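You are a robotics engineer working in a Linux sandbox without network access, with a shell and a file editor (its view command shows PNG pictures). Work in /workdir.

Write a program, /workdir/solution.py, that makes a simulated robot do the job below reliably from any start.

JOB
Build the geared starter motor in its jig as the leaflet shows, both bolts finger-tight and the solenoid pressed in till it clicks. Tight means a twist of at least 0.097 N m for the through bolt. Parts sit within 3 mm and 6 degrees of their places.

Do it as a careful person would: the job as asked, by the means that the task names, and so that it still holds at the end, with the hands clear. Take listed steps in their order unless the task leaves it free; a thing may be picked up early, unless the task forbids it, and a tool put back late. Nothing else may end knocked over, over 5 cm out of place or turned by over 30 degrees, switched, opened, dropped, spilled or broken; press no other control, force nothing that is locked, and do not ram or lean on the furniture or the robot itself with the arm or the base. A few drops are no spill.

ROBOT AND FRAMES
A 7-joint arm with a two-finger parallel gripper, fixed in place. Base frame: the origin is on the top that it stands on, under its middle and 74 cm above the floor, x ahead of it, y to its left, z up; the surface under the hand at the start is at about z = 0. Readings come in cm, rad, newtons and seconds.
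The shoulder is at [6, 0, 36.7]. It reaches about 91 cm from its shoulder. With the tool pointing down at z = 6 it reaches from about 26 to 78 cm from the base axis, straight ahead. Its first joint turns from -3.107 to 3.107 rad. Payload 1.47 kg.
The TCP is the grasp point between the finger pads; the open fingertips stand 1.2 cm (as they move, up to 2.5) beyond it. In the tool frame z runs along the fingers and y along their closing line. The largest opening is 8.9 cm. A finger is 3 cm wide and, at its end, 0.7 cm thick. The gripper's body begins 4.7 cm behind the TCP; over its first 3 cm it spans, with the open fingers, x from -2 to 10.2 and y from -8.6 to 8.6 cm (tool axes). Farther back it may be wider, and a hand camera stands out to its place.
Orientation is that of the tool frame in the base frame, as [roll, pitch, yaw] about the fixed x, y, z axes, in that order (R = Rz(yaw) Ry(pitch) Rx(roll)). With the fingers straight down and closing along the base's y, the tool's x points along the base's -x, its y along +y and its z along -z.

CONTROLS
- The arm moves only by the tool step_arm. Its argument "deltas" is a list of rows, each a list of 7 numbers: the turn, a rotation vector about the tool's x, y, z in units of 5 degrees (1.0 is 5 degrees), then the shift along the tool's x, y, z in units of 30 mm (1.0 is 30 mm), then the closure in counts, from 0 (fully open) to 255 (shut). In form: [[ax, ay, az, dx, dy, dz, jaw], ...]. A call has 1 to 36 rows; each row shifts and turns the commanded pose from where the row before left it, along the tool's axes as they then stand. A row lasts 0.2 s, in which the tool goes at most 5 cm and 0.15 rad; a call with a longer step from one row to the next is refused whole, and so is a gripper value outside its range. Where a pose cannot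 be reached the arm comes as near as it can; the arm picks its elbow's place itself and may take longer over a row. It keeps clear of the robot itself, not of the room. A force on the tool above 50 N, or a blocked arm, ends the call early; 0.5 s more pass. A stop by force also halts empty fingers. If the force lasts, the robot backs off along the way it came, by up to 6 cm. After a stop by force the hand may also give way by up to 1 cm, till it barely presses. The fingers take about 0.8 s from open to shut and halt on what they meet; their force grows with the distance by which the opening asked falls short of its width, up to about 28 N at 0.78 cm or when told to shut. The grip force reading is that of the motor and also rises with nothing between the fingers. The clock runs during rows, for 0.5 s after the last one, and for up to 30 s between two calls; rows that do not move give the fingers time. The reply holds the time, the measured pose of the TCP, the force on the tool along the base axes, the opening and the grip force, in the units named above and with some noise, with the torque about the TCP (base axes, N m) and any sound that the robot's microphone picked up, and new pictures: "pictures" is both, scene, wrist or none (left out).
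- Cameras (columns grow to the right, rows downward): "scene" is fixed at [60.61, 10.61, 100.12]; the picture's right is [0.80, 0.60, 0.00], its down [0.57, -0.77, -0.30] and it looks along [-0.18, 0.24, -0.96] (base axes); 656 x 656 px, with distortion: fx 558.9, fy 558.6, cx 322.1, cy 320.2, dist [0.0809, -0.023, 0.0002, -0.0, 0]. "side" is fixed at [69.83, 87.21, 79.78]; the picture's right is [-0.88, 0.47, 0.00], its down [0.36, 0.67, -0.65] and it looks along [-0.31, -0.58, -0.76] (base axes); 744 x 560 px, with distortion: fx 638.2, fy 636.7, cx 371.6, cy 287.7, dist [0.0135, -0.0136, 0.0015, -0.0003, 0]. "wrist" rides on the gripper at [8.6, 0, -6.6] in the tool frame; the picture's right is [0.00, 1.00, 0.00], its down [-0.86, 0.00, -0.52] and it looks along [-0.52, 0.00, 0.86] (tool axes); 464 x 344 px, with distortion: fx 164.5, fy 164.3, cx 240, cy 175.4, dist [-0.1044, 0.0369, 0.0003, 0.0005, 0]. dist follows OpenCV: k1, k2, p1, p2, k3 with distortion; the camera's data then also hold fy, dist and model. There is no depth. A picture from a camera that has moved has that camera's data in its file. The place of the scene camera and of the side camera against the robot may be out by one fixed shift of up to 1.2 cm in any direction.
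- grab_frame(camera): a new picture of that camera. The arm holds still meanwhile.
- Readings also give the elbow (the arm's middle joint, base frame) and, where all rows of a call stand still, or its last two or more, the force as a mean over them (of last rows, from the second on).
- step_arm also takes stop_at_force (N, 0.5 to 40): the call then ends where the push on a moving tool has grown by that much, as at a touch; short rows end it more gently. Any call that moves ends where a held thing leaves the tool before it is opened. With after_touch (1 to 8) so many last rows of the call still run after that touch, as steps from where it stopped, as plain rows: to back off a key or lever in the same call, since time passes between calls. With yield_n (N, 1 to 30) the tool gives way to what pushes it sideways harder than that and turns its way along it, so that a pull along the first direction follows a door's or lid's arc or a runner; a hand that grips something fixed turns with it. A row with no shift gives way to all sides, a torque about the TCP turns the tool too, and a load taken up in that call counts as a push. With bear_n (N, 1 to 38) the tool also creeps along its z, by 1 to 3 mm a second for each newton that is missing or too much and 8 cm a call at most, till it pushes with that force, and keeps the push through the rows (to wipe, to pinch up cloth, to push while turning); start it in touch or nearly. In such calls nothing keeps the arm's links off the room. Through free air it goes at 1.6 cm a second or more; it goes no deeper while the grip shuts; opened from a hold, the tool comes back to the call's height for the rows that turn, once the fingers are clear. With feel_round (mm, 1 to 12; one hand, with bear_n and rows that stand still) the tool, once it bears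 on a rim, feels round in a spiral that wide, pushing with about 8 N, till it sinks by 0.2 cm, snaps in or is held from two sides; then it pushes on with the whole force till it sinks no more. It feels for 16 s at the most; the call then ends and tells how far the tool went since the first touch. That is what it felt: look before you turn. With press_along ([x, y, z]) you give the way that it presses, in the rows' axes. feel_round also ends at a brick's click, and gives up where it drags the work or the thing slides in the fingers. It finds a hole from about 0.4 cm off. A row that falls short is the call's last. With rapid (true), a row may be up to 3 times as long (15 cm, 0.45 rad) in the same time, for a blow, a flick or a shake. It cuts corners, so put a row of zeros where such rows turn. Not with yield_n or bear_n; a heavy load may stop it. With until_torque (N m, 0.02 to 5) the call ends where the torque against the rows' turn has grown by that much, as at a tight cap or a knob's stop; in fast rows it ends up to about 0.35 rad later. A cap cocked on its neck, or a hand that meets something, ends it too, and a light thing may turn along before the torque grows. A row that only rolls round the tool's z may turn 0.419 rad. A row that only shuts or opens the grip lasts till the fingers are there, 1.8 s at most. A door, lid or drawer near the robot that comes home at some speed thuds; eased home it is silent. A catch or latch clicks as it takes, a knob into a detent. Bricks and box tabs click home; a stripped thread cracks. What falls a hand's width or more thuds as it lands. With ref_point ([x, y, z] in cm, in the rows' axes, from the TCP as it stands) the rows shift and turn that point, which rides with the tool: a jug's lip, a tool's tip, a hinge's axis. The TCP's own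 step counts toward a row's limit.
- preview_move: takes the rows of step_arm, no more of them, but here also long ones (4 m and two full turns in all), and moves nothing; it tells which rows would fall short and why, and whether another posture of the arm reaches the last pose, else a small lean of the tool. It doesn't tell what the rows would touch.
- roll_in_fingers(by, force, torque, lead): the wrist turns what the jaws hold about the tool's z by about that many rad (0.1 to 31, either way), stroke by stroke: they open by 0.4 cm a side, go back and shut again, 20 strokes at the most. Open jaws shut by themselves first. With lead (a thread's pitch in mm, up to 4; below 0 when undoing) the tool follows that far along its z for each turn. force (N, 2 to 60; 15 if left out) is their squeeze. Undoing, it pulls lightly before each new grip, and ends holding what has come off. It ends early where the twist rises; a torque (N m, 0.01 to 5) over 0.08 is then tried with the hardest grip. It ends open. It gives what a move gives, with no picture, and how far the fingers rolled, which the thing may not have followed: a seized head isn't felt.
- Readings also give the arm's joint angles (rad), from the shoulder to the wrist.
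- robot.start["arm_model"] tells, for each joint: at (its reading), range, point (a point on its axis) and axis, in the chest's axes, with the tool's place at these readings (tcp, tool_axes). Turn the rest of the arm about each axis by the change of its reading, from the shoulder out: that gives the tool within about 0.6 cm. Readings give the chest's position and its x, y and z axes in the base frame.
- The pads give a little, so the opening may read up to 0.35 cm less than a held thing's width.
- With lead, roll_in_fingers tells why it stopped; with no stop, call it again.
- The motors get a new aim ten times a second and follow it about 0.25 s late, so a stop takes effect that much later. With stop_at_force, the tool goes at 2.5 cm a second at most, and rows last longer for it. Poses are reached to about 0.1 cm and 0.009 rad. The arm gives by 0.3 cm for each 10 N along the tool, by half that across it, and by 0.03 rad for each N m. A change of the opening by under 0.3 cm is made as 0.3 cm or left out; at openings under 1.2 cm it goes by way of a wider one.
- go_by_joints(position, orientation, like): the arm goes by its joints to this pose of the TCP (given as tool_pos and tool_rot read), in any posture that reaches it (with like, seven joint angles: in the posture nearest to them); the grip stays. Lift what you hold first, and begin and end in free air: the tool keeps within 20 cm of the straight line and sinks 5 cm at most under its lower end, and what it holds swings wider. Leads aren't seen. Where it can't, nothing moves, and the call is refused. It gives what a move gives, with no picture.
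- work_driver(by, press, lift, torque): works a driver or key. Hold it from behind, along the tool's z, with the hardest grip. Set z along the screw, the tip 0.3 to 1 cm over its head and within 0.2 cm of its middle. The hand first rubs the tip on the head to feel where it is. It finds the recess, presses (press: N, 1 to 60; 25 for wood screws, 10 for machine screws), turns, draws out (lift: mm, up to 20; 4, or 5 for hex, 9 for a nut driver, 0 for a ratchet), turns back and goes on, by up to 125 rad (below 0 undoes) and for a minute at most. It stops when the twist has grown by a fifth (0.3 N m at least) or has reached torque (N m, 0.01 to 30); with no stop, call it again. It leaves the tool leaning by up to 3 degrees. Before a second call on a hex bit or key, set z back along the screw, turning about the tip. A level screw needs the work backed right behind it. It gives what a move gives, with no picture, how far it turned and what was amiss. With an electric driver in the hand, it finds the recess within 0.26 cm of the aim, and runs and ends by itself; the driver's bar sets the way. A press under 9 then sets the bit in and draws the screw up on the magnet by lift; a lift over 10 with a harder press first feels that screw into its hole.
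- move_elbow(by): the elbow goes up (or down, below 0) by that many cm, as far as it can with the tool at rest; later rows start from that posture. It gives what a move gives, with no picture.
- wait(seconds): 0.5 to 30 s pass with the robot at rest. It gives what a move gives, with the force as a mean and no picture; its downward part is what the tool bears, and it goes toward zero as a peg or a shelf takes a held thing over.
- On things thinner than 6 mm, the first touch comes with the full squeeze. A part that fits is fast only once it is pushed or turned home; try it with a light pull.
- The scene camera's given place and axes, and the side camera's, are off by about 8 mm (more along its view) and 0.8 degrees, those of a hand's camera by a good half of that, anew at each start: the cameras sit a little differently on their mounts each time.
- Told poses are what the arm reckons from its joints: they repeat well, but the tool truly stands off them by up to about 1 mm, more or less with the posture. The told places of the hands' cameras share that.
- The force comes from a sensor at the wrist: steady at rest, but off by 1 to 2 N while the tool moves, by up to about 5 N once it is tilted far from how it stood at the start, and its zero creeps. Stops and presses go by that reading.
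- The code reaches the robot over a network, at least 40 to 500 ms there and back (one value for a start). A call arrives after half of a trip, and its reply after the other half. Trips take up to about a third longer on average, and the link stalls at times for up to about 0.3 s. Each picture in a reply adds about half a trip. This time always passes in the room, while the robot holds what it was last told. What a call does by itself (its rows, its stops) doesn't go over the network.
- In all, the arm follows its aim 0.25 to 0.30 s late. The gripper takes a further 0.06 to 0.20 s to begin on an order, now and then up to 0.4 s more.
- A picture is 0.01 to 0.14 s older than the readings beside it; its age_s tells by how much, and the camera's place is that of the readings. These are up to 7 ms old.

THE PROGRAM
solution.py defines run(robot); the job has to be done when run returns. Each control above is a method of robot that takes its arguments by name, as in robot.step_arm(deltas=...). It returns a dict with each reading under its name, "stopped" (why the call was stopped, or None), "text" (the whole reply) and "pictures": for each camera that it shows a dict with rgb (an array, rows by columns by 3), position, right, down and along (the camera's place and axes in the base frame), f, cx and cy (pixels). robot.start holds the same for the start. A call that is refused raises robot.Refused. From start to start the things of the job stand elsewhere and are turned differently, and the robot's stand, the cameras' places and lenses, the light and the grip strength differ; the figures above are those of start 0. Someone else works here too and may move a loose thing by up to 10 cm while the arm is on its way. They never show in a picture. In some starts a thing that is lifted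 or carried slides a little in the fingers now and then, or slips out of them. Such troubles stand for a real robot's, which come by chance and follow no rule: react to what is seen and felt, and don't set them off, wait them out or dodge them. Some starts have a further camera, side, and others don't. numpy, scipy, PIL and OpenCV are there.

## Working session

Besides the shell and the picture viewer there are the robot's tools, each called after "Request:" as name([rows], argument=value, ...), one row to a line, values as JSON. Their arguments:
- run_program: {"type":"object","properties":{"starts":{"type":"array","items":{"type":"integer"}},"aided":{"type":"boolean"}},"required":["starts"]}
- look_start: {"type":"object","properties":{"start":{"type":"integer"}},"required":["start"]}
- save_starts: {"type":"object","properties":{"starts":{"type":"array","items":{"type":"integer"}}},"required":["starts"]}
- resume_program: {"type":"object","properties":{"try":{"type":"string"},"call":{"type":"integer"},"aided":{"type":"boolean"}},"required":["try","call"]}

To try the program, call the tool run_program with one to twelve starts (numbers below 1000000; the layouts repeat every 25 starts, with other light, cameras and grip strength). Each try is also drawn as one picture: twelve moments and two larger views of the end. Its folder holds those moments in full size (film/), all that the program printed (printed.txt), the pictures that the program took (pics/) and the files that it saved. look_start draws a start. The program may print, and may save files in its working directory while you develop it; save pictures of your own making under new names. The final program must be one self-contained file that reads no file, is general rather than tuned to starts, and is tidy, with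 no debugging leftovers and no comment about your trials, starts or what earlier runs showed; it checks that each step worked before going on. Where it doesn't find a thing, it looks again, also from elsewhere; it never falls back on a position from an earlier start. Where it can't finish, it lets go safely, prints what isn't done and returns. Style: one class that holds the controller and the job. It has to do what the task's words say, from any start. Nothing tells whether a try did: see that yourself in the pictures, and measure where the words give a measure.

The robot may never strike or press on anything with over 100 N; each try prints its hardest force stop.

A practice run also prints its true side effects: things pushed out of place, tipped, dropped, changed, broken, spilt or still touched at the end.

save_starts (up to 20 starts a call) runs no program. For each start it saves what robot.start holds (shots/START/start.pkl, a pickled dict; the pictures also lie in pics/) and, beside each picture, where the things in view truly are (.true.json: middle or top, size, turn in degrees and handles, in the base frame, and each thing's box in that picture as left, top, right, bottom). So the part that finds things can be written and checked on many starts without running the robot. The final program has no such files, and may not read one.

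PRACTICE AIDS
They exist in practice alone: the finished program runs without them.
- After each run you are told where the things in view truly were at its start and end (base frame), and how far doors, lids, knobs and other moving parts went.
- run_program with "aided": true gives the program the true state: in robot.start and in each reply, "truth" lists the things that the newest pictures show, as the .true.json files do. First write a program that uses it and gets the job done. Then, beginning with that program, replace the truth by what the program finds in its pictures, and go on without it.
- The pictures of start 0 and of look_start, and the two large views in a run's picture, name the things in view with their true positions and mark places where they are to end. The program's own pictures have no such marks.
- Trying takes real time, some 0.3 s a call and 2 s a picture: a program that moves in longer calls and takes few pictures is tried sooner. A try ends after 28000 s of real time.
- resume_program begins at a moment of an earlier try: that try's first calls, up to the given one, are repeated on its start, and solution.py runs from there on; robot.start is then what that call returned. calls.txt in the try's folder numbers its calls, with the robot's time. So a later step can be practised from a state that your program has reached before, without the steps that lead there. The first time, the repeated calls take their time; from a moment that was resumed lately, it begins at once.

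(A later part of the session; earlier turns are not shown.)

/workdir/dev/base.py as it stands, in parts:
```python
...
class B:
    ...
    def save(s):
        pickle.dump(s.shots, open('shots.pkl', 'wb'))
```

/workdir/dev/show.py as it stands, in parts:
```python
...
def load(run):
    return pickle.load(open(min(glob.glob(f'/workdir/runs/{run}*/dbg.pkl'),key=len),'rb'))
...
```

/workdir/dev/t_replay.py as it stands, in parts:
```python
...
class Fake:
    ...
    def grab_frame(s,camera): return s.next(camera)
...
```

View /workdir/runs/071_start148/film.png

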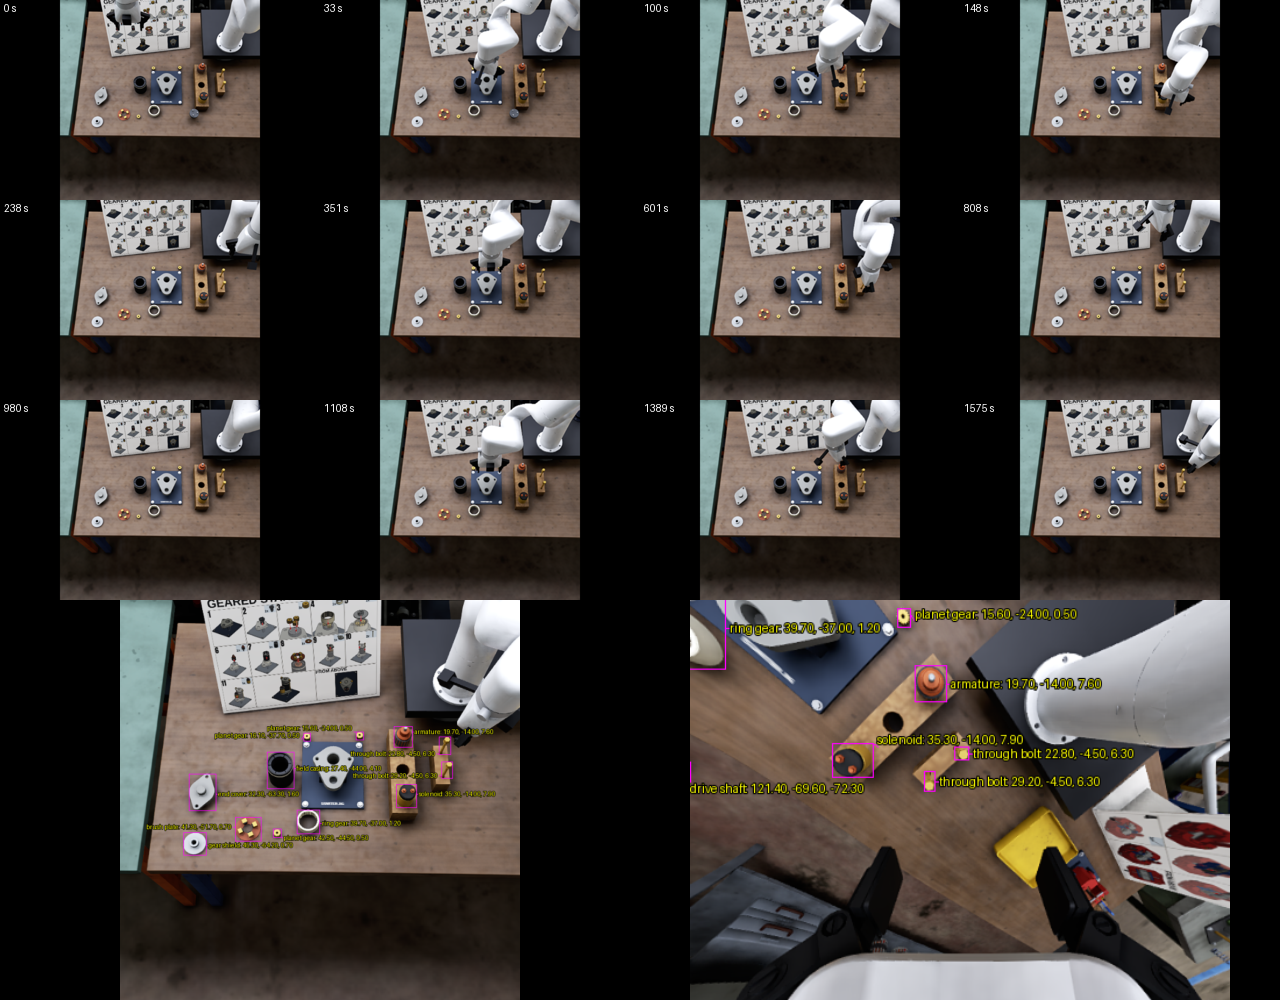

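```bash
cd /workdir && python3 -c "
from PIL import Image, ImageDraw
import json
d='runs/071_start148/pics/'
names=['000_scene','002_scene','007_scene','009_scene','049_scene']
print(json.load(open(d+'000_scene.json')))
ims=[Image.open(d+n+'.png').convert('RGB') for n in names]
print(ims[0].size)
W,H=ims[0].size
out=Image.new('RGB',(5*300,400))
for i,(n,im) in enumerate(zip(names,ims)):
    c=im.crop((int(W*.55),int(H*.3),int(W*.85),int(H*.7))).resize((300,400),Image.LANCZOS)
    ImageDraw.Draw(c).text((3,3),n,fill=(255,255,0))
    out.paste(c,(i*300,0))
out.save('/tmp/s148_a.png')
names=['012','014','017','019','022','025','027','032','036','040','045','054']
out=Image.new('RGB',(4*400,3*297))
for i,n in enumerate(names):
    c=Image.open(d+n+'_wrist.png').convert('RGB').resize((400,297),Image.LANCZOS)
    j=json.load(open(d+n+'_wrist.json'))
    print(n,j.get('position'),j.get('t'))
    ImageDraw.Draw(c).text((3,3),n,fill=(255,255,0))
    out.paste(c,((i%4)*400,(i//4)*297))
out.save('/tmp/s148_b.png')
"
```

```text
{'position': [81.6, -34.51, 126.15], 'right': [-0.0221, 0.9998, 0.0], 'down': [0.9246, 0.0204, -0.3803], 'along': [-0.3802, -0.0084, -0.9249], 'f': 885.3, 'cx': 322.1, 'cy': 320.2, 'fy': 884.8, 'dist': [0.0809, -0.023, 0.0002, -0.0, 0], 'model': 'radial', 'age_s': 0.098}
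(656, 656)
012 [28.16, -26.08, 28.6] None
014 [26.59, -28.61, 19.72] None
017 [32.81, -34.87, 19.61] None
019 [26.04, -34.02, 28.71] None
022 [24.13, -35.29, 19.56] None
025 [16.1, -31.42, 19.64] None
027 [22.14, -31.65, 28.65] None
032 [48.77, -24.03, 18.82] None
036 [38.89, -24.99, 20.69] None
040 [50.1, -22.09, 20.15] None
045 [45.52, -11.56, 20.67] None
054 [37.6, -7.02, 23.24] None
nudge written (plan_nudge, sweeping_poses); test dev/t_nudge.py on dev/mc.pkl
offline: 31/49 no-plan poses solved by nudge; next: resume 046_start91 / 046_start87 with dev/x_n.py
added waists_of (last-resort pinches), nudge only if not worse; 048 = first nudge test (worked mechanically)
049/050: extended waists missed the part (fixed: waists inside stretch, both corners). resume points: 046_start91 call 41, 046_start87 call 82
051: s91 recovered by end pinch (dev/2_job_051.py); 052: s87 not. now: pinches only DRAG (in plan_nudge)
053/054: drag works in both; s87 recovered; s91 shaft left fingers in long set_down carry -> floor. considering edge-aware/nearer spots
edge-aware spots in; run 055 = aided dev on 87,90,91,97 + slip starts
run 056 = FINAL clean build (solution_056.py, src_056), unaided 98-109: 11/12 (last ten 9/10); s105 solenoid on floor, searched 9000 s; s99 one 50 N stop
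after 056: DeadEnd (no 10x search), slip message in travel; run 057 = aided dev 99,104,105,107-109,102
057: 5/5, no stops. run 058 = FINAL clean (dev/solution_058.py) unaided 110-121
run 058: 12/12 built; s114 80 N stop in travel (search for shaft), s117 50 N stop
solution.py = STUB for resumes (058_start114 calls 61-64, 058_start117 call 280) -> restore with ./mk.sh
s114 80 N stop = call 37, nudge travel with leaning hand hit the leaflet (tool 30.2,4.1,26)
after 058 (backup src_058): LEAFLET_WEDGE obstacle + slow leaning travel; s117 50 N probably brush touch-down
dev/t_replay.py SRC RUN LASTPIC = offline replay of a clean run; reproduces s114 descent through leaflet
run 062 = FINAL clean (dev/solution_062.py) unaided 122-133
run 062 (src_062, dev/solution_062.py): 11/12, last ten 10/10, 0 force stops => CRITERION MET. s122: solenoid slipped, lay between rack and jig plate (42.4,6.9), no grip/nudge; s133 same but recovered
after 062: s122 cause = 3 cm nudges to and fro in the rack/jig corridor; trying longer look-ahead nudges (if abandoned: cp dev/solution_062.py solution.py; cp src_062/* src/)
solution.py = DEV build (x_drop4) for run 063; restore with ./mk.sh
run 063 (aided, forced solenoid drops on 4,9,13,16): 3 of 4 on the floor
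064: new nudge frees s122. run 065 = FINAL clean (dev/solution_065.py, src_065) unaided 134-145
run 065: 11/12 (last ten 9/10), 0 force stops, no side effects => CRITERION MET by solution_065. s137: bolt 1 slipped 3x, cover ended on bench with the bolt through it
```

View /tmp/s148_a.png

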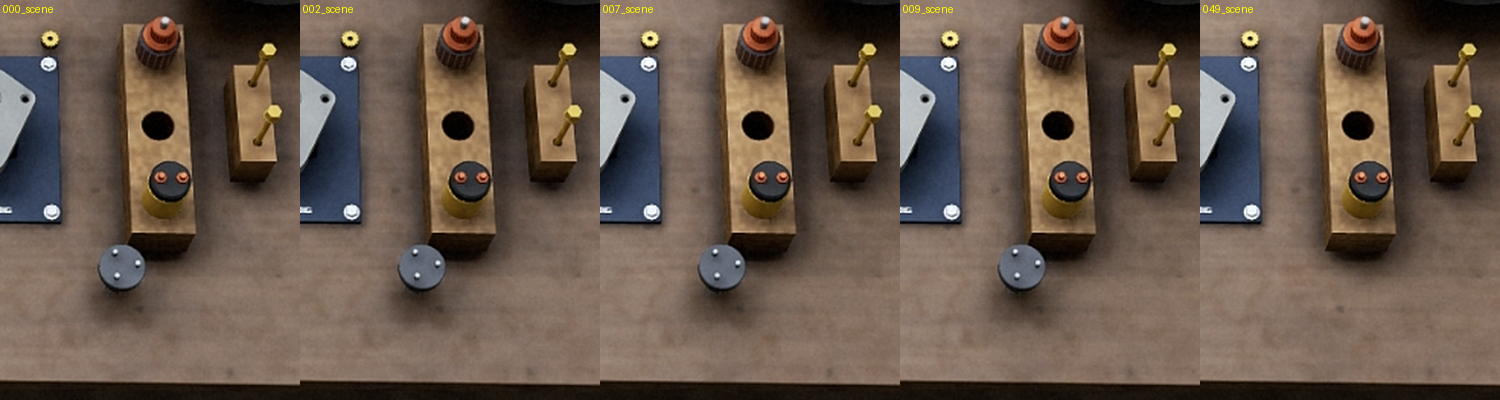

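View /tmp/s148_b.png

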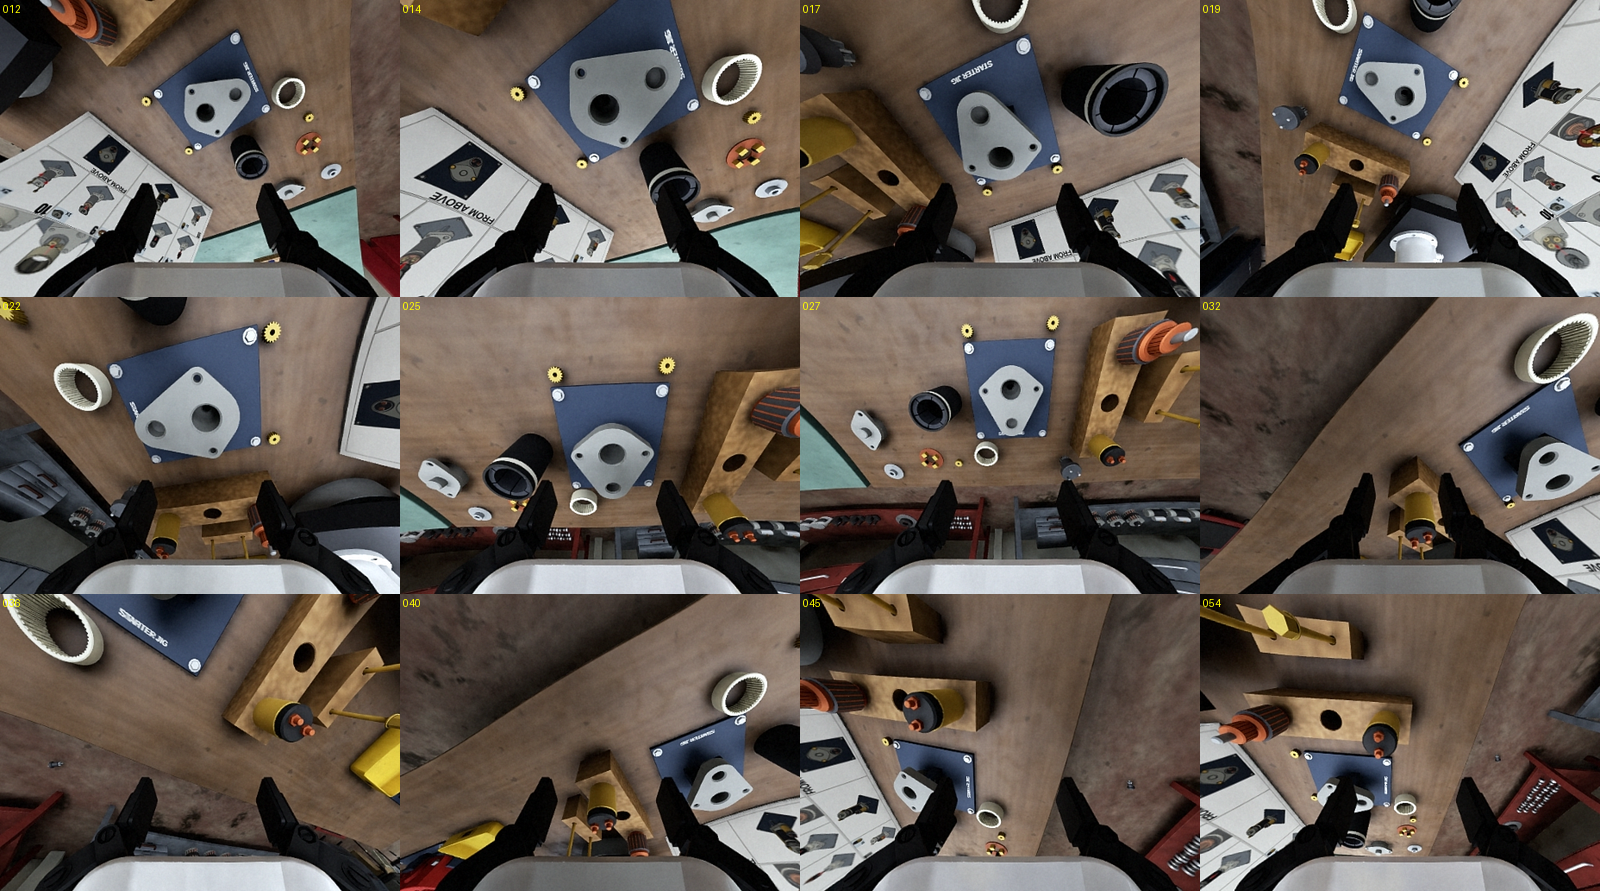

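```bash
cd /workdir && cat dev/t_replay.py && cat mk.sh && grep -n "def " src/2_job.py
```

```text
import sys,glob,json,pickle,numpy as np
SRC=sys.argv[1]; RUN=sys.argv[2]; LAST=int(sys.argv[3])
exec(compile(open(f'/workdir/{SRC}/1_vision.py').read()+open(f'/workdir/{SRC}/2_job.py').read(),'sol','exec'))
np.set_printoptions(precision=2,suppress=True,linewidth=200)
class Done(BaseException): pass
def pic(f):
    d=json.load(open(f[:-4]+'.json')); d['rgb']=cv2.imread(f)[...,::-1]; return d
CAM=shift(8.6,0,-6.6); CAM[:3,:3]=Rotation.from_matrix(np.array([[0,1,0],[-.8553,0,-.5181],[-.5181,0,.8553]]).T).as_matrix()
class Fake:
    class Refused(Exception): pass
    def __init__(s):
        s.files=sorted(glob.glob(f'/workdir/runs/{RUN}/pics/*.png')); s.w=8.88
        first={f.split('_')[-1][:-4]:pic(f) for f in s.files if '/000_' in f}; s.files=[f for f in s.files if '/000_' not in f]
        s.tool=make_view(first['wrist']).pose@inverse(CAM); s.start=s.reply(first)
    def reply(s,pictures={}):
        return {'tool_pos':s.tool[:3,3].tolist(),'tool_rot':Rotation.from_matrix(s.tool[:3,:3]).as_euler('xyz'),'grip_width':s.w,'stopped':None,'text':'','joint angles':[0]*7,'elbow':np.array([6,0,66.]),'wrist_force':[0,0,0],'pictures':pictures}
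    def next(s,cam):
        f=s.files.pop(0); print('pic',f[-13:],cam)
        if cam not in f or int(f.split('/')[-1][:3])>LAST: raise Done
        p=pic(f)
        if cam=='wrist':
            t=make_view(p).pose@inverse(CAM); print('   off by',round(np.linalg.norm((t-s.tool)[:3,3]),1)); s.tool=t
        return s.reply({cam:p})
    def step_arm(s,deltas,pictures=None,**k):
        for r in deltas: s.tool=s.tool@shift(*3*np.array(r[3:6]))@turn(*np.radians(5*np.array(r[:3]))); s.w=max(8.88-.03497*r[6],0)
        return s.next('wrist') if pictures else s.reply()
    def grab_frame(s,camera): return s.next(camera)
    def move_elbow(s,by): return s.reply()
    def go_by_joints(s,position,orientation,like):
        s.tool=shift(*position); s.tool[:3,:3]=Rotation.from_euler('xyz',orientation).as_matrix(); return s.reply()
b=StarterBuilder(Fake())
_t=StarterBuilder.travel
def travel(s,goal,tries=2):
    path=[s.tool]+s.route(goal)+[goal]
    room=min((room_round([Thing(hand_model(s.opening),between(p,q,u))],s.things('held'),3),i) for i,(p,q) in enumerate(zip(path,path[1:])) for u in np.linspace(0,1,12))
    print(sys._getframe(1).f_code.co_name,'travel',goal[:3,3],'z',goal[:3,2],'room',np.round(room,1),'of',len(path)-1,'goal room',round(room_round([Thing(hand_model(s.opening),goal)],s.things('held'),3),1)); return _t(s,goal,tries)
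StarterBuilder.travel=travel
_n=StarterBuilder.plan_nudge
def pn(s,part,seen):
    print('NUDGE',middle_of(Thing(*seen[:2])),'axis',seen.pose[:3,2]); print([(next(p.name for p in PARTS.values() if p.model is x.model),x.pose[:3,3].round(1).tolist()) for x in s.loose]); r=_n(s,part,seen); print(r and (r.opening,r.tool[:3,3],r.move,r.way)); return r
StarterBuilder.plan_nudge=pn
try: b.work()
except Done: pass
#!/bin/bash
cd /workdir; cat src/1_vision.py src/2_job.py > solution.py
if [ "$1" = dev ]; then cat dev/harness.py >> solution.py; [ -n "$2" ] && cat "$2" >> solution.py; fi
python3 -c "import ast;ast.parse(open('/workdir/solution.py').read())"
14:def azimuth(point):
18:def radius_of(point):
22:def jaw_for(opening):
26:def pointing_down(point, yaw, lean=0.0):
31:def polar(tool):
39:def from_polar(values):
44:def wrist_of(tool):
49:def forearm_of(tool):
58:def roll_of(tool):
64:def reachable(tool):
68:def roll_cost(tool):
73:def raised(pose, by):
77:def ways_out(tool):
82:def room_over_bench(hand, tool):
88:def room_for(hand, tool, things, limit):
170:def period_of(part):
176:def lie_of(part, pose):
182:def through_cover(part, seat, pose):
188:def in_seat(part, seat, pose):
199:def usual_grips(part):
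212:def waists_of(shape):
219:def other_grips(part, pose, waist, ends, pads):
239:def sweeping_poses(target, floor, way):
249:def squared(part, grip, in_hand):
270:    def __init__(self, robot):
288:    def note(self, reply, aim=None):
303:    def still(self, count=1, **options):
307:    def follow(self, path, speed=18.0, **options):
326:    def route(self, goal):
348:    def travel(self, goal, tries=2):
365:    def rise(self, by):
370:    def keep_elbow_up(self, slack=0.4):
378:    def free_height(tool, movers, things, floor):
379:        def carried():
387:    def movers(self):
392:    def grip(self, opening):
396:    def unwind(self):
409:    def things(self, *but):
420:    def forget(self, sighting):
423:    def hint_at(self, shape, *poses):
428:    def look(self):
433:    def look_at(self, point, yaw, distance=10.0):
449:    def overview(self, camera='scene'):
453:    def spot_jig(view, poses, radius):
469:    def find_jig(self):
483:    def calibrate_hand_camera(self):
485:        def over_jig(yaw, height, back):
524:    def park(self, aside=0.0):
528:    def aligned_overview(self, camera='scene'):
534:    def find_leaflet(self, view):
544:    def candidates(self, view, part, pose, radius, others, count):
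563:    def fit_standing(view, part, pose, radius, others):
572:    def on_bench(self, point, margin=0.0):
576:    def floor_at(self, point):
582:    def bench_centres(self):
588:    def missing(self, part):
593:    def survey(self, view, centres):
608:    def confirm(self, view, part, old):
631:    def stands_free(seen):
635:    def review(self, view, centre):
643:    def see_jig(self, view):
650:    def see_built(self, view, part):
664:    def see_carrier(self, view):
679:    def traces_of(self, part, view, centres, earlier=None):
689:    def leads(self, part):
711:    def search(self, part):
724:    def vantage(self, point):
728:        def hidden(place):
736:    def inspect(self, part, point):
761:    def settled(self, part, pose):
774:    def seat_of(self, part):
787:    def plan_place(self, part, grip, in_hand, things, seat):
803:    def plan_racking(self, part, grip, in_hand, things, pose):
815:    def merit_of(self, spot, things):
821:    def free_spots(self, things, near):
828:    def plan_rest(part, grip, in_hand, things, spots, tilt):
830:        def miss(lean):
848:    def plan_grasp(self, part, seen):
854:        def room_along(way, hand, tool):
864:        def merit(number):
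880:        def best_grip(serves):
887:        def goes_in(grip):
891:        def goes_in_rack(grip):
894:        def rests(tilt):
910:    def choose(self, part):
923:    def plan_nudge(self, part, seen):
928:        def moved(move):
931:        def gain(move):
934:        def blocked(move):
938:        def frees(move):
944:        def gap(opening, tool):
947:        def along(tool, move):
951:        def free(opening, tool, move):
955:        def ways_in(opening, tool):
959:        def pinches():
967:        def pushes(way):
974:        def plans(moves, starts):
991:    def nudge(self, part, seen):
1009:    def tried_before(self, tool):
1013:    def doubt(self, seen):
1018:    def hover(self, seen, grip):
1024:    def pick(self, part):
1057:    def threaded(self, part, pose):
1063:    def take(self, part, seen, grip, above):
1087:    def holding(self):
1090:    def check_grip(self):
1094:    def see_held(self, view):
1117:    def see_bolt_tip(self, view):
1134:    def line_up(self, part, seat):
1152:    def tool_for(self, pose, up=0.0):
1156:    def lower(self, entry, home, lead, stops, enough, slack=0.0):
1160:        def gap():
1184:    def set_on_thread(self, home):
1193:    def let_go(self):
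1205:    def bring_over_seat(self, part):
1225:    def place(self, part):
1243:    def check_seated(self, part, view=None):
1256:    def strike_off(self, part):
1259:    def stands_straight(self, bolt):
1270:    def shank_in_view(self, view, bolt):
1280:    def set_down(self, part):
1297:    def put_back(self, part):
1303:    def recover(self):
1324:    def advance(self, part):
1342:    def put_in(self, parts):
1357:    def persist(self, step, *arguments):
1369:    def reach_for(self, part, opening, height, yaws):
1371:        def over(pose, up):
1393:    def screw(self, bolt, angle):
1410:    def turn_left(self, bolt):
1413:    def tighten(self, bolt, tries):
1418:    def tighten_bolts(self):
1431:    def press_home(self, part):
1450:    def build(self):
1459:    def work(self):
1474:def run(robot):
```

```bash
cd /workdir && sed -n 268,448p src/2_job.py && sed -n 1013,1086p src/2_job.py
```

```text
    """Moves the arm, keeps track of the things on the bench and does the job."""

    def __init__(self, robot):
        self.robot = robot
        self.jaw = 0
        self.mount = np.eye(4)
        self.jig = None
        self.fixed = [Thing(STAND, np.eye(4))]
        self.loose = []
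        self.built = {}
        self.hints = []
        self.tried_grasps = []
        self.first_pictures = {}
        self.gains = dict.fromkeys(robot.start['pictures'], 1.0)
        self.held = self.hold = self.in_hand = self.taken_from = None
        self.knocked = self.tight = self.clicked = False
        self.note(robot.start)

    # ---- moving

    def note(self, reply, aim=None):
        """Takes in a reply. Rows count from the pose last asked for, which the arm only meets
        to within its joints' steps, so that pose is kept up from the rows and the readings."""
        self.reply = reply
        self.tool = shift(*reply['tool_pos'])
        self.tool[:3, :3] = Rotation.from_euler('xyz', reply['tool_rot']).as_matrix()
        self.opening = reply['grip_width']
        self.clicked |= any(sound in str(reply.get('heard')) for sound in ('snap', 'click'))
        if aim is None or np.linalg.norm(self.tool[:3, 3] - aim[:3, 3]) > 0.25:
            self.aim, self.free_moves = self.tool, 0
        elif aim is not self.aim:
            self.free_moves += 1
            self.aim = between(aim, self.tool, max(1 / self.free_moves, 0.25))
        return reply

    def still(self, count=1, **options):
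        reply = self.robot.step_arm(deltas=[[0, 0, 0, 0, 0, 0, self.jaw]] * count, **options)
        return self.note(reply, None if 'bear_n' in options else self.aim)

    def follow(self, path, speed=18.0, **options):
        """Goes through the poses in straight lines. Returns whether it got to the end."""
        poses = [self.aim]
        for pose in path:
            last = poses[-1]
            count = int(max(np.linalg.norm(pose[:3, 3] - last[:3, 3]) / (0.2 * speed),
                            np.linalg.norm(spin_of(inverse(last) @ pose)) / 0.14)) + 1
            poses += [between(last, pose, (i + 1) / count) for i in range(count)]
        while len(poses) > 1:
            leg, poses = [self.aim] + poses[1:37], poses[36:]
            steps = [inverse(a) @ b for a, b in zip(leg, leg[1:])]
            rows = [[*(np.degrees(spin_of(step)) / 5).tolist(), *(step[:3, 3] / 3).tolist(), self.jaw]
                    for step in steps]
            reply = self.robot.step_arm(deltas=rows, **options)
            self.note(reply, None if reply['stopped'] else leg[-1])
            if reply['stopped'] or 'out of reach' in reply['text']:
                return False
        return True

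    def route(self, goal):
        """Poses that lead over everything known to stand on the bench, up to over the goal.
        An upright part is kept low on the way, so that it has not far to fall."""
        start, end = polar(self.tool), polar(goal)
        change = end - start
        length = np.hypot(change[0] * max(start[1], end[1]), change[1])
        spin = abs(change[0] + change[3]) + np.linalg.norm(change[4:])
        if length < 0.6 and spin < 0.08:
            return []
        movers, things = self.movers(), self.things('held') + self.hints
        path = [from_polar(values) for values in
                np.linspace(start, end, int(max(length / 3, spin / 0.13)) + 2)]
        floor, least = TRAVEL_HEIGHT, np.linspace(start[2], end[2], len(path))
        if self.held and self.hold.usual:
            floor, least[1:-1] = max(CARRY_HEIGHT, TRAVEL_HEIGHT * np.linalg.norm(start[4:])), 0
            things += [Thing(LEEWAY, shift(*seen.pose[:2, 3]))
                       for seen in self.loose if seen.model is TALLEST.model]
        heights = np.array([self.free_height(pose, movers, things, floor) for pose in path])
        heights = np.max([heights, np.r_[heights[1:], 0], np.r_[0, heights[:-1]], least], 0)
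        heights = np.minimum(np.maximum.accumulate(heights), np.maximum.accumulate(heights[::-1])[::-1])
        return [raised(pose, height - pose[2, 3]) for pose, height in zip(path, heights)]

    def travel(self, goal, tries=2):
        """Goes to a pose. Where the arm gets in its own way, it reaches out and lifts its elbow."""
        path, leaning = self.route(goal) + [goal], goal[2, 2] > -0.85
        for leg in np.array_split(path, len(path) // (10 * tries) + 1):
            if self.follow(leg, 8.0 if self.held or leaning else 18.0):
                self.keep_elbow_up()
                continue
            if not self.reply['stopped']:
                angle, _, height, *turns = polar(self.tool)
                self.follow(self.route(from_polar([angle, 44, height + 2, *turns])))
                self.keep_elbow_up(0.0)
                if tries > 1:
                    return self.travel(goal, tries - 1)
            if self.held:
                self.check_grip()
            raise Trouble('the arm was stopped on its way')

    def rise(self, by):
        goal = raised(self.aim, by)
        if not any(self.follow([raised(self.aim, 0.5), goal], 5.0) for _ in range(3)):
            raise Trouble('the hand does not come up')

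    def keep_elbow_up(self, slack=0.4):
        along = unit(wrist_of(self.tool) - SHOULDER)
        aside, elbow = unit(np.cross(UP, along)), self.reply['elbow'] - SHOULDER
        if abs(np.arctan2(elbow @ aside, elbow @ np.cross(along, aside))) > slack:
            with suppress(self.robot.Refused):
                self.note(self.robot.move_elbow(by=30), self.aim.copy())

    @staticmethod
    def free_height(tool, movers, things, floor):
        def carried():
            return [Thing(shape, tool @ pose) for shape, pose in movers]

        tool = raised(tool, floor - points_of(carried())[:, 2].min())
        while tool[2, 3] < 40 and room_round(carried(), things, 1.6) < 1.5:
            tool = raised(tool, 1.0)
        return tool[2, 3]

    def movers(self):
        """The hand and what it holds, in the tool frame."""
        hand = [Thing(hand_model(self.opening), np.eye(4))]
        return hand + [Thing(self.held.model, self.in_hand)] if self.held else hand

    def grip(self, opening):
        self.jaw = jaw_for(opening)
        self.still(2)

    def unwind(self):
        """Takes up the plain posture, high over the jig."""
        angle = float(azimuth(self.jig[:3, 3]))
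        pose = from_polar([angle, 39, 34, 0, 0, 0, 0])
        with suppress(Trouble):
            self.travel(pose)
        with suppress(self.robot.Refused):
            self.note(self.robot.go_by_joints(
                position=pose[:3, 3].tolist(), like=[angle, 0, 0, 2.2, 0, 1, 0],
                orientation=Rotation.from_matrix(pose[:3, :3]).as_euler('xyz').tolist()))

    # ---- seeing

    def things(self, *but):
        """Everything known on the bench and in the hand, but for those named or given."""
        things = {name: Thing(PARTS[name].model, self.jig @ pose) for name, pose in self.built.items()}
        if self.jig is not None:
            things['jig'] = Thing(JIG, self.jig)
        if self.held:
            things['held'] = Thing(self.held.model, self.tool @ self.in_hand)
        names = [item for item in but if isinstance(item, str)]
        return (self.fixed + [thing for name, thing in things.items() if name not in names]
                + [Thing(*seen[:2]) for seen in self.loose if all(seen is not item for item in but)])

    def forget(self, sighting):
        self.loose = [seen for seen in self.loose if seen is not sighting]

    def hint_at(self, shape, *poses):
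        """Notes where a part of that kind, whose place is not known, may be."""
        self.hints = [hint for hint in self.hints if hint.model is not shape]
        self.hints += [Thing(shape, pose) for pose in poses]

    def look(self):
        picture = self.still(pictures='wrist')['pictures']['wrist']
        fingers = Thing(Model(hand_prisms(self.opening), None, None), self.tool)
        return make_view(picture, self.gains['wrist'], self.mount, [fingers])

    def look_at(self, point, yaw, distance=10.0):
        """A view of a point from as near as the open hand safely gets; None if it gets nowhere."""
        hand, things, outward = hand_model(WIDEST), self.things() + self.hints, azimuth(point)
        for further in range(0, 25, 3):
            for lean in (0.0, 0.25, -0.25, 0.5, 0.75):
                pose = (turn_about(point, lean * heading(outward - np.pi / 2))
                        @ pointing_down(point + (distance + further) * UP, outward + yaw))
                if (pose[2, 3] > TRAVEL_HEIGHT + 1 and reachable(pose) and reachable(raised(pose, 6))
                        and room_for(hand, pose, things, 3.0) > 2.5):
                    self.jaw = 0
                    with suppress(Trouble):
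                        self.travel(pose)
                        return self.look()
                    return None
        return None

    def doubt(self, seen):
        """Has a part looked for anew, beginning where it seemed to be."""
        self.forget(seen)
        self.hints.append(Thing(*seen[:2]))

    def hover(self, seen, grip):
        grasp, top = seen.pose @ grip.tool, points_of([seen[:2]])[:, 2].max()
        low = apply(grasp, fingertip(grip.width) * UP)[2]
        self.jaw = jaw_for(grip.opening)
        self.travel(shift(*(max(top + 2, TRAVEL_HEIGHT) - low) * grip.way) @ grasp)

    def pick(self, part):
        """Takes up a part. Returns whether it is held so that it can go into the jig or its rack."""
        joints = np.abs(self.reply['joint angles'])
        if joints[2] > 1.3 or joints[4] > 2.2:
            self.unwind()
        seen, grip, goes_in = self.choose(part)
        for _ in range(6):
            self.hover(seen, grip)
            above, before = self.look(), seen.pose
            self.confirm(above, part, seen)
            self.review(above, before)
            if self.missing(TALLEST) > 0:
                raise Trouble(f'the {TALLEST.name} is no longer where it stood')
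            seen, grip, goes_in = self.choose(part)
            if apart(seen.pose, before) < 1.5:
                break
        self.hover(seen, grip)
        try:
            self.take(part, seen, grip, above)
        except Trouble:
            self.tried_grasps.append(seen.pose @ grip.tool)
            self.doubt(seen)
            raise
        upward, in_jig = grip.usual and grip.way[2] > 0.8, apart(seen.pose, self.jig) < 7
        way = seen.pose[:3, 2] if upward else grip.way
        lift = max(3.2 if upward and part.model is not BOLT else 6.0, (part.lead + 1) * in_jig)
        if self.threaded(part, seen.pose):
            lift = 1.8 if part.model is BOLT else 0.3
        path = [shift(*up * way) @ self.aim for up in (0.2, 0.6, 1.2, lift) if up <= lift]
        if not (self.follow(path, 2.5, stop_at_force=15) if in_jig else self.follow(path, 8.0)):
            raise Trouble(f'the {part.name} did not come up')
        return goes_in

    def threaded(self, part, pose):
        """Whether a part is a bolt that is through the end cover, or the cover with one through it."""
        if part.model is COVER:
            return apart(pose, self.jig) < 3 and any(bolt.name in self.built for bolt in BOLTS)
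        return through_cover(part, self.jig @ self.seat_of(part), pose)

    def take(self, part, seen, grip, above):
        """Goes down round a part, closes on it and finds how it sits in the fingers."""
        grasp = seen.pose @ grip.tool
        if not self.follow([grasp], 2.5, stop_at_force=5):
            if self.tool[2, 3] > grasp[2, 3] + 0.2:
                raise Trouble(f'the fingers met something beside the {part.name}')
            self.follow([raised(self.aim, 0.15)], 2.0)
        near, thing, others = self.look(), Thing(*seen[:2]), self.things(seen)
        keyed = bool(period_of(part)) or not grip.usual
        in_view = share_in_view(near, thing, others) > 0.25
        sigmas = [0.2, 0.2, 0.06, 0, 0, 0.1 * keyed]
        if in_view and self.stands_free(seen) and fit_pose([near], thing, others, sigmas).score < 0.4:
            raise Trouble(f'the {part.name} is not between the fingers')
        fit = fit_pose([above, near][:1 + in_view], thing, others, sigmas)
        self.grip(-1)
        view = self.look()
        if abs(self.opening - grip.width) > min(0.35, grip.width / 3):
            raise Trouble(f'the fingers did not close on the {part.name}')
        self.forget(seen)
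        pose = self.tool @ squared(part, grip, inverse(self.tool) @ (fit if fit.score > 0.3 else seen).pose)
        fit = fit_pose([view], Thing(part.model, pose), others, [0.1, 0.1, 0.01, 0.01, 0.01, 0.008])
        self.held, self.hold, self.taken_from = part, grip, seen.pose
        self.in_hand = inverse(self.tool) @ (fit.pose if in_view and fit.score > 0.4 else pose)
```

```bash
cd /workdir && timeout 500 python3 dev/t_replay.py src_071 071_start148 33 2>&1 | tail -30
```

```text
pic 007_scene.png scene
pic /008_side.png side
pic 009_scene.png scene
calibrate_hand_camera travel [ 23.71 -33.42  22.  ] z [ 0. -0. -1.] room [3 0] of 19 goal room 3
pic 012_wrist.png wrist
   off by 0.2
calibrate_hand_camera travel [ 22.13 -35.96  13.  ] z [ 0. -0. -1.] room [3 0] of 4 goal room 3
pic 014_wrist.png wrist
   off by 0.1
calibrate_hand_camera travel [ 24.77 -31.72  13.  ] z [-0. -0. -1.] room [3 0] of 13 goal room 3
pic 017_wrist.png wrist
   off by 0.2
calibrate_hand_camera travel [ 21.96 -26.41  22.  ] z [-0. -0. -1.] room [3 0] of 8 goal room 3
pic 019_wrist.png wrist
   off by 0.1
calibrate_hand_camera travel [ 25.83 -26.83  13.  ] z [-0.  0. -1.] room [3 0] of 8 goal room 3
pic 022_wrist.png wrist
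   off by 0.1
calibrate_hand_camera travel [ 24.77 -31.72  13.  ] z [ 0.  0. -1.] room [3 0] of 13 goal room 3
pic 025_wrist.png wrist
   off by 0.2
calibrate_hand_camera travel [ 30.76 -31.98  22.  ] z [ 0.  0. -1.] room [3 0] of 5 goal room 3
pic 027_wrist.png wrist
   off by 0.1
hover travel [ 42.35 -18.27  12.15] z [-0. -0. -1.] room [3 0] of 23 goal room 3
pic 032_wrist.png wrist
   off by 0.1
Trying again, as no drive shaft was seen where the hand gets at it.
look_at travel [ 44.56 -19.38  13.16] z [-0.22  0.11 -0.97] room [3 0] of 18 goal room 3
pic 036_wrist.png wrist
```

```bash
cd /workdir && cat > solution.py <<'EOF'
def run(robot):
    print('tool', robot.start['tool_pos'], 'force', robot.start['wrist_force'], 't', robot.start['t'], robot.start.get('heard'))
    for _ in range(6):
        reply = robot.grab_frame(camera='scene')
        print(reply.get('t'), [x for x in reply.get('truth', []) if 'drive shaft' in str(x)], reply.get('heard'))
    reply = robot.wait(seconds=3)
    print(reply['text'][:400])
    reply = robot.grab_frame(camera='scene')
    print(reply.get('t'), [x for x in reply.get('truth', []) if 'drive shaft' in str(x)], reply.get('heard'))
EOF
```

```text
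(no output)
```

Request:
resume_program(try="071_start148", call=23, aided=true)

```text
start 148: the program ran to its end; ended at 64 s after 8 calls; force stops 0; side effects: none; picture: runs/072_start148/film.png
truly, at the start (base frame, cm): drive shaft middle [42.3, -18.1, 3.5], turned 2.0 degrees; planet gear middle [15.6, -24.0, 0.5], turned -83.0 degrees; planet gear middle [42.5, -44.5, 0.5], turned -47.0 degrees; planet gear middle [16.1, -37.7, 0.5], turned 88.0 degrees; ring gear middle [39.7, -37.0, 1.2], turned -170.0 degrees; gear shield middle [45.3, -64.2, 0.7], turned -17.0 degrees; armature middle [19.7, -14.0, 7.6], turned 90.0 degrees; field casing middle [27.4, -44.0, 4.1], turned -173.0 degrees; brush plate middle [41.3, -51.7, 0.7], turned -154.0 degrees; end cover middle [32.3, -63.3, 1.6], turned -13.0 degrees; through bolt middle [29.2, -4.5, 6.3], turned 90.0 degrees; through bolt middle [22.8, -4.5, 6.3], turned 90.0 degrees; solenoid middle [35.3, -14.0, 7.9], turned 90.0 degrees; leaflet middle [-3.1, -40.5, 13.3], turned 98.0 degrees
truly, at the end (base frame, cm): drive shaft middle [42.3, -18.1, 3.5], turned 2.0 degrees; planet gear middle [15.6, -24.0, 0.5], turned -83.0 degrees; planet gear middle [42.5, -44.5, 0.5], turned -47.0 degrees; planet gear middle [16.1, -37.7, 0.5], turned 88.0 degrees; ring gear middle [39.7, -37.0, 1.2], turned -170.0 degrees; gear shield middle [45.3, -64.2, 0.7], turned -17.0 degrees; armature middle [19.7, -14.0, 7.6], turned 90.0 degrees; field casing middle [27.4, -44.0, 4.1], turned -173.0 degrees; brush plate middle [41.3, -51.7, 0.7], turned -154.0 degrees; end cover middle [32.3, -63.3, 1.6], turned -13.0 degrees; through bolt middle [29.2, -4.5, 6.3], turned 90.0 degrees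; through bolt middle [22.8, -4.5, 6.3], turned 90.0 degrees; solenoid middle [35.3, -14.0, 7.9], turned 90.0 degrees; leaflet middle [-3.1, -40.5, 13.3], turned 98.0 degrees
tool [37.64, -25.34, 16.88] force [0.6, 0.0, 0.2] t 55.7 None
None [{'name': 'drive shaft', 'centre': [42.3, -18.1, 3.5], 'size': [4.4, 4.4, 7.0], 'yaw': 2.0, 'tilt': 0, 'foot_top_z': [0.0, 7.0]}] None
None [{'name': 'drive shaft', 'centre': [42.3, -18.1, 3.5], 'size': [4.4, 4.4, 7.0], 'yaw': 2.0, 'tilt': 0, 'foot_top_z': [0.0, 7.0]}] None
None [{'name': 'drive shaft', 'centre': [42.3, -18.1, 3.5], 'size': [4.4, 4.4, 7.0], 'yaw': 2.0, 'tilt': 0, 'foot_top_z': [0.0, 7.0]}] None
None [{'name': 'drive shaft', 'centre': [42.3, -18.1, 3.5], 'size': [4.4, 4.4, 7.0], 'yaw': 2.0, 'tilt': 0, 'foot_top_z': [0.0, 7.0]}] None
None [{'name': 'drive shaft', 'centre': [42.3, -18.1, 3.5], 'size': [4.4, 4.4, 7.0], 'yaw': 2.0, 'tilt': 0, 'foot_top_z': [0.0, 7.0]}] None
None [{'name': 'drive shaft', 'centre': [42.3, -18.1, 3.5], 'size': [4.4, 4.4, 7.0], 'yaw': 2.0, 'tilt': 0, 'foot_top_z': [0.0, 7.0]}] None
t: 63.6
tool_pos: [37.63, -25.36, 16.9]
tool_rot: [3.138, 0.002, -1.897]
wrist_force: [0.4, -0.1, 0.3]
mean force: [0.35, -0.08, 0.38]
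torque: [0.02, 0.06, 0.0]
grip_width: 5.88
gripper_force: 0.1
joint angles: [-0.831, 0.073, 0.154, 2.471, -0.019, 0.604, 1.234]
elbow: [11.51, -4.91, 65.48]
chest position: [0.01, 0.0, 36.7]
chest axes: [[1.0, 0.0, 0.0], [0.0, 1.0, 0.0], [0.0, 0.0, 1.0]]
None [{'name': 'drive shaft', 'centre': [42.3, -18.1, 3.5], 'size': [4.4, 4.4, 7.0], 'yaw': 2.0, 'tilt': 0, 'foot_top_z': [0.0, 7.0]}] None
```

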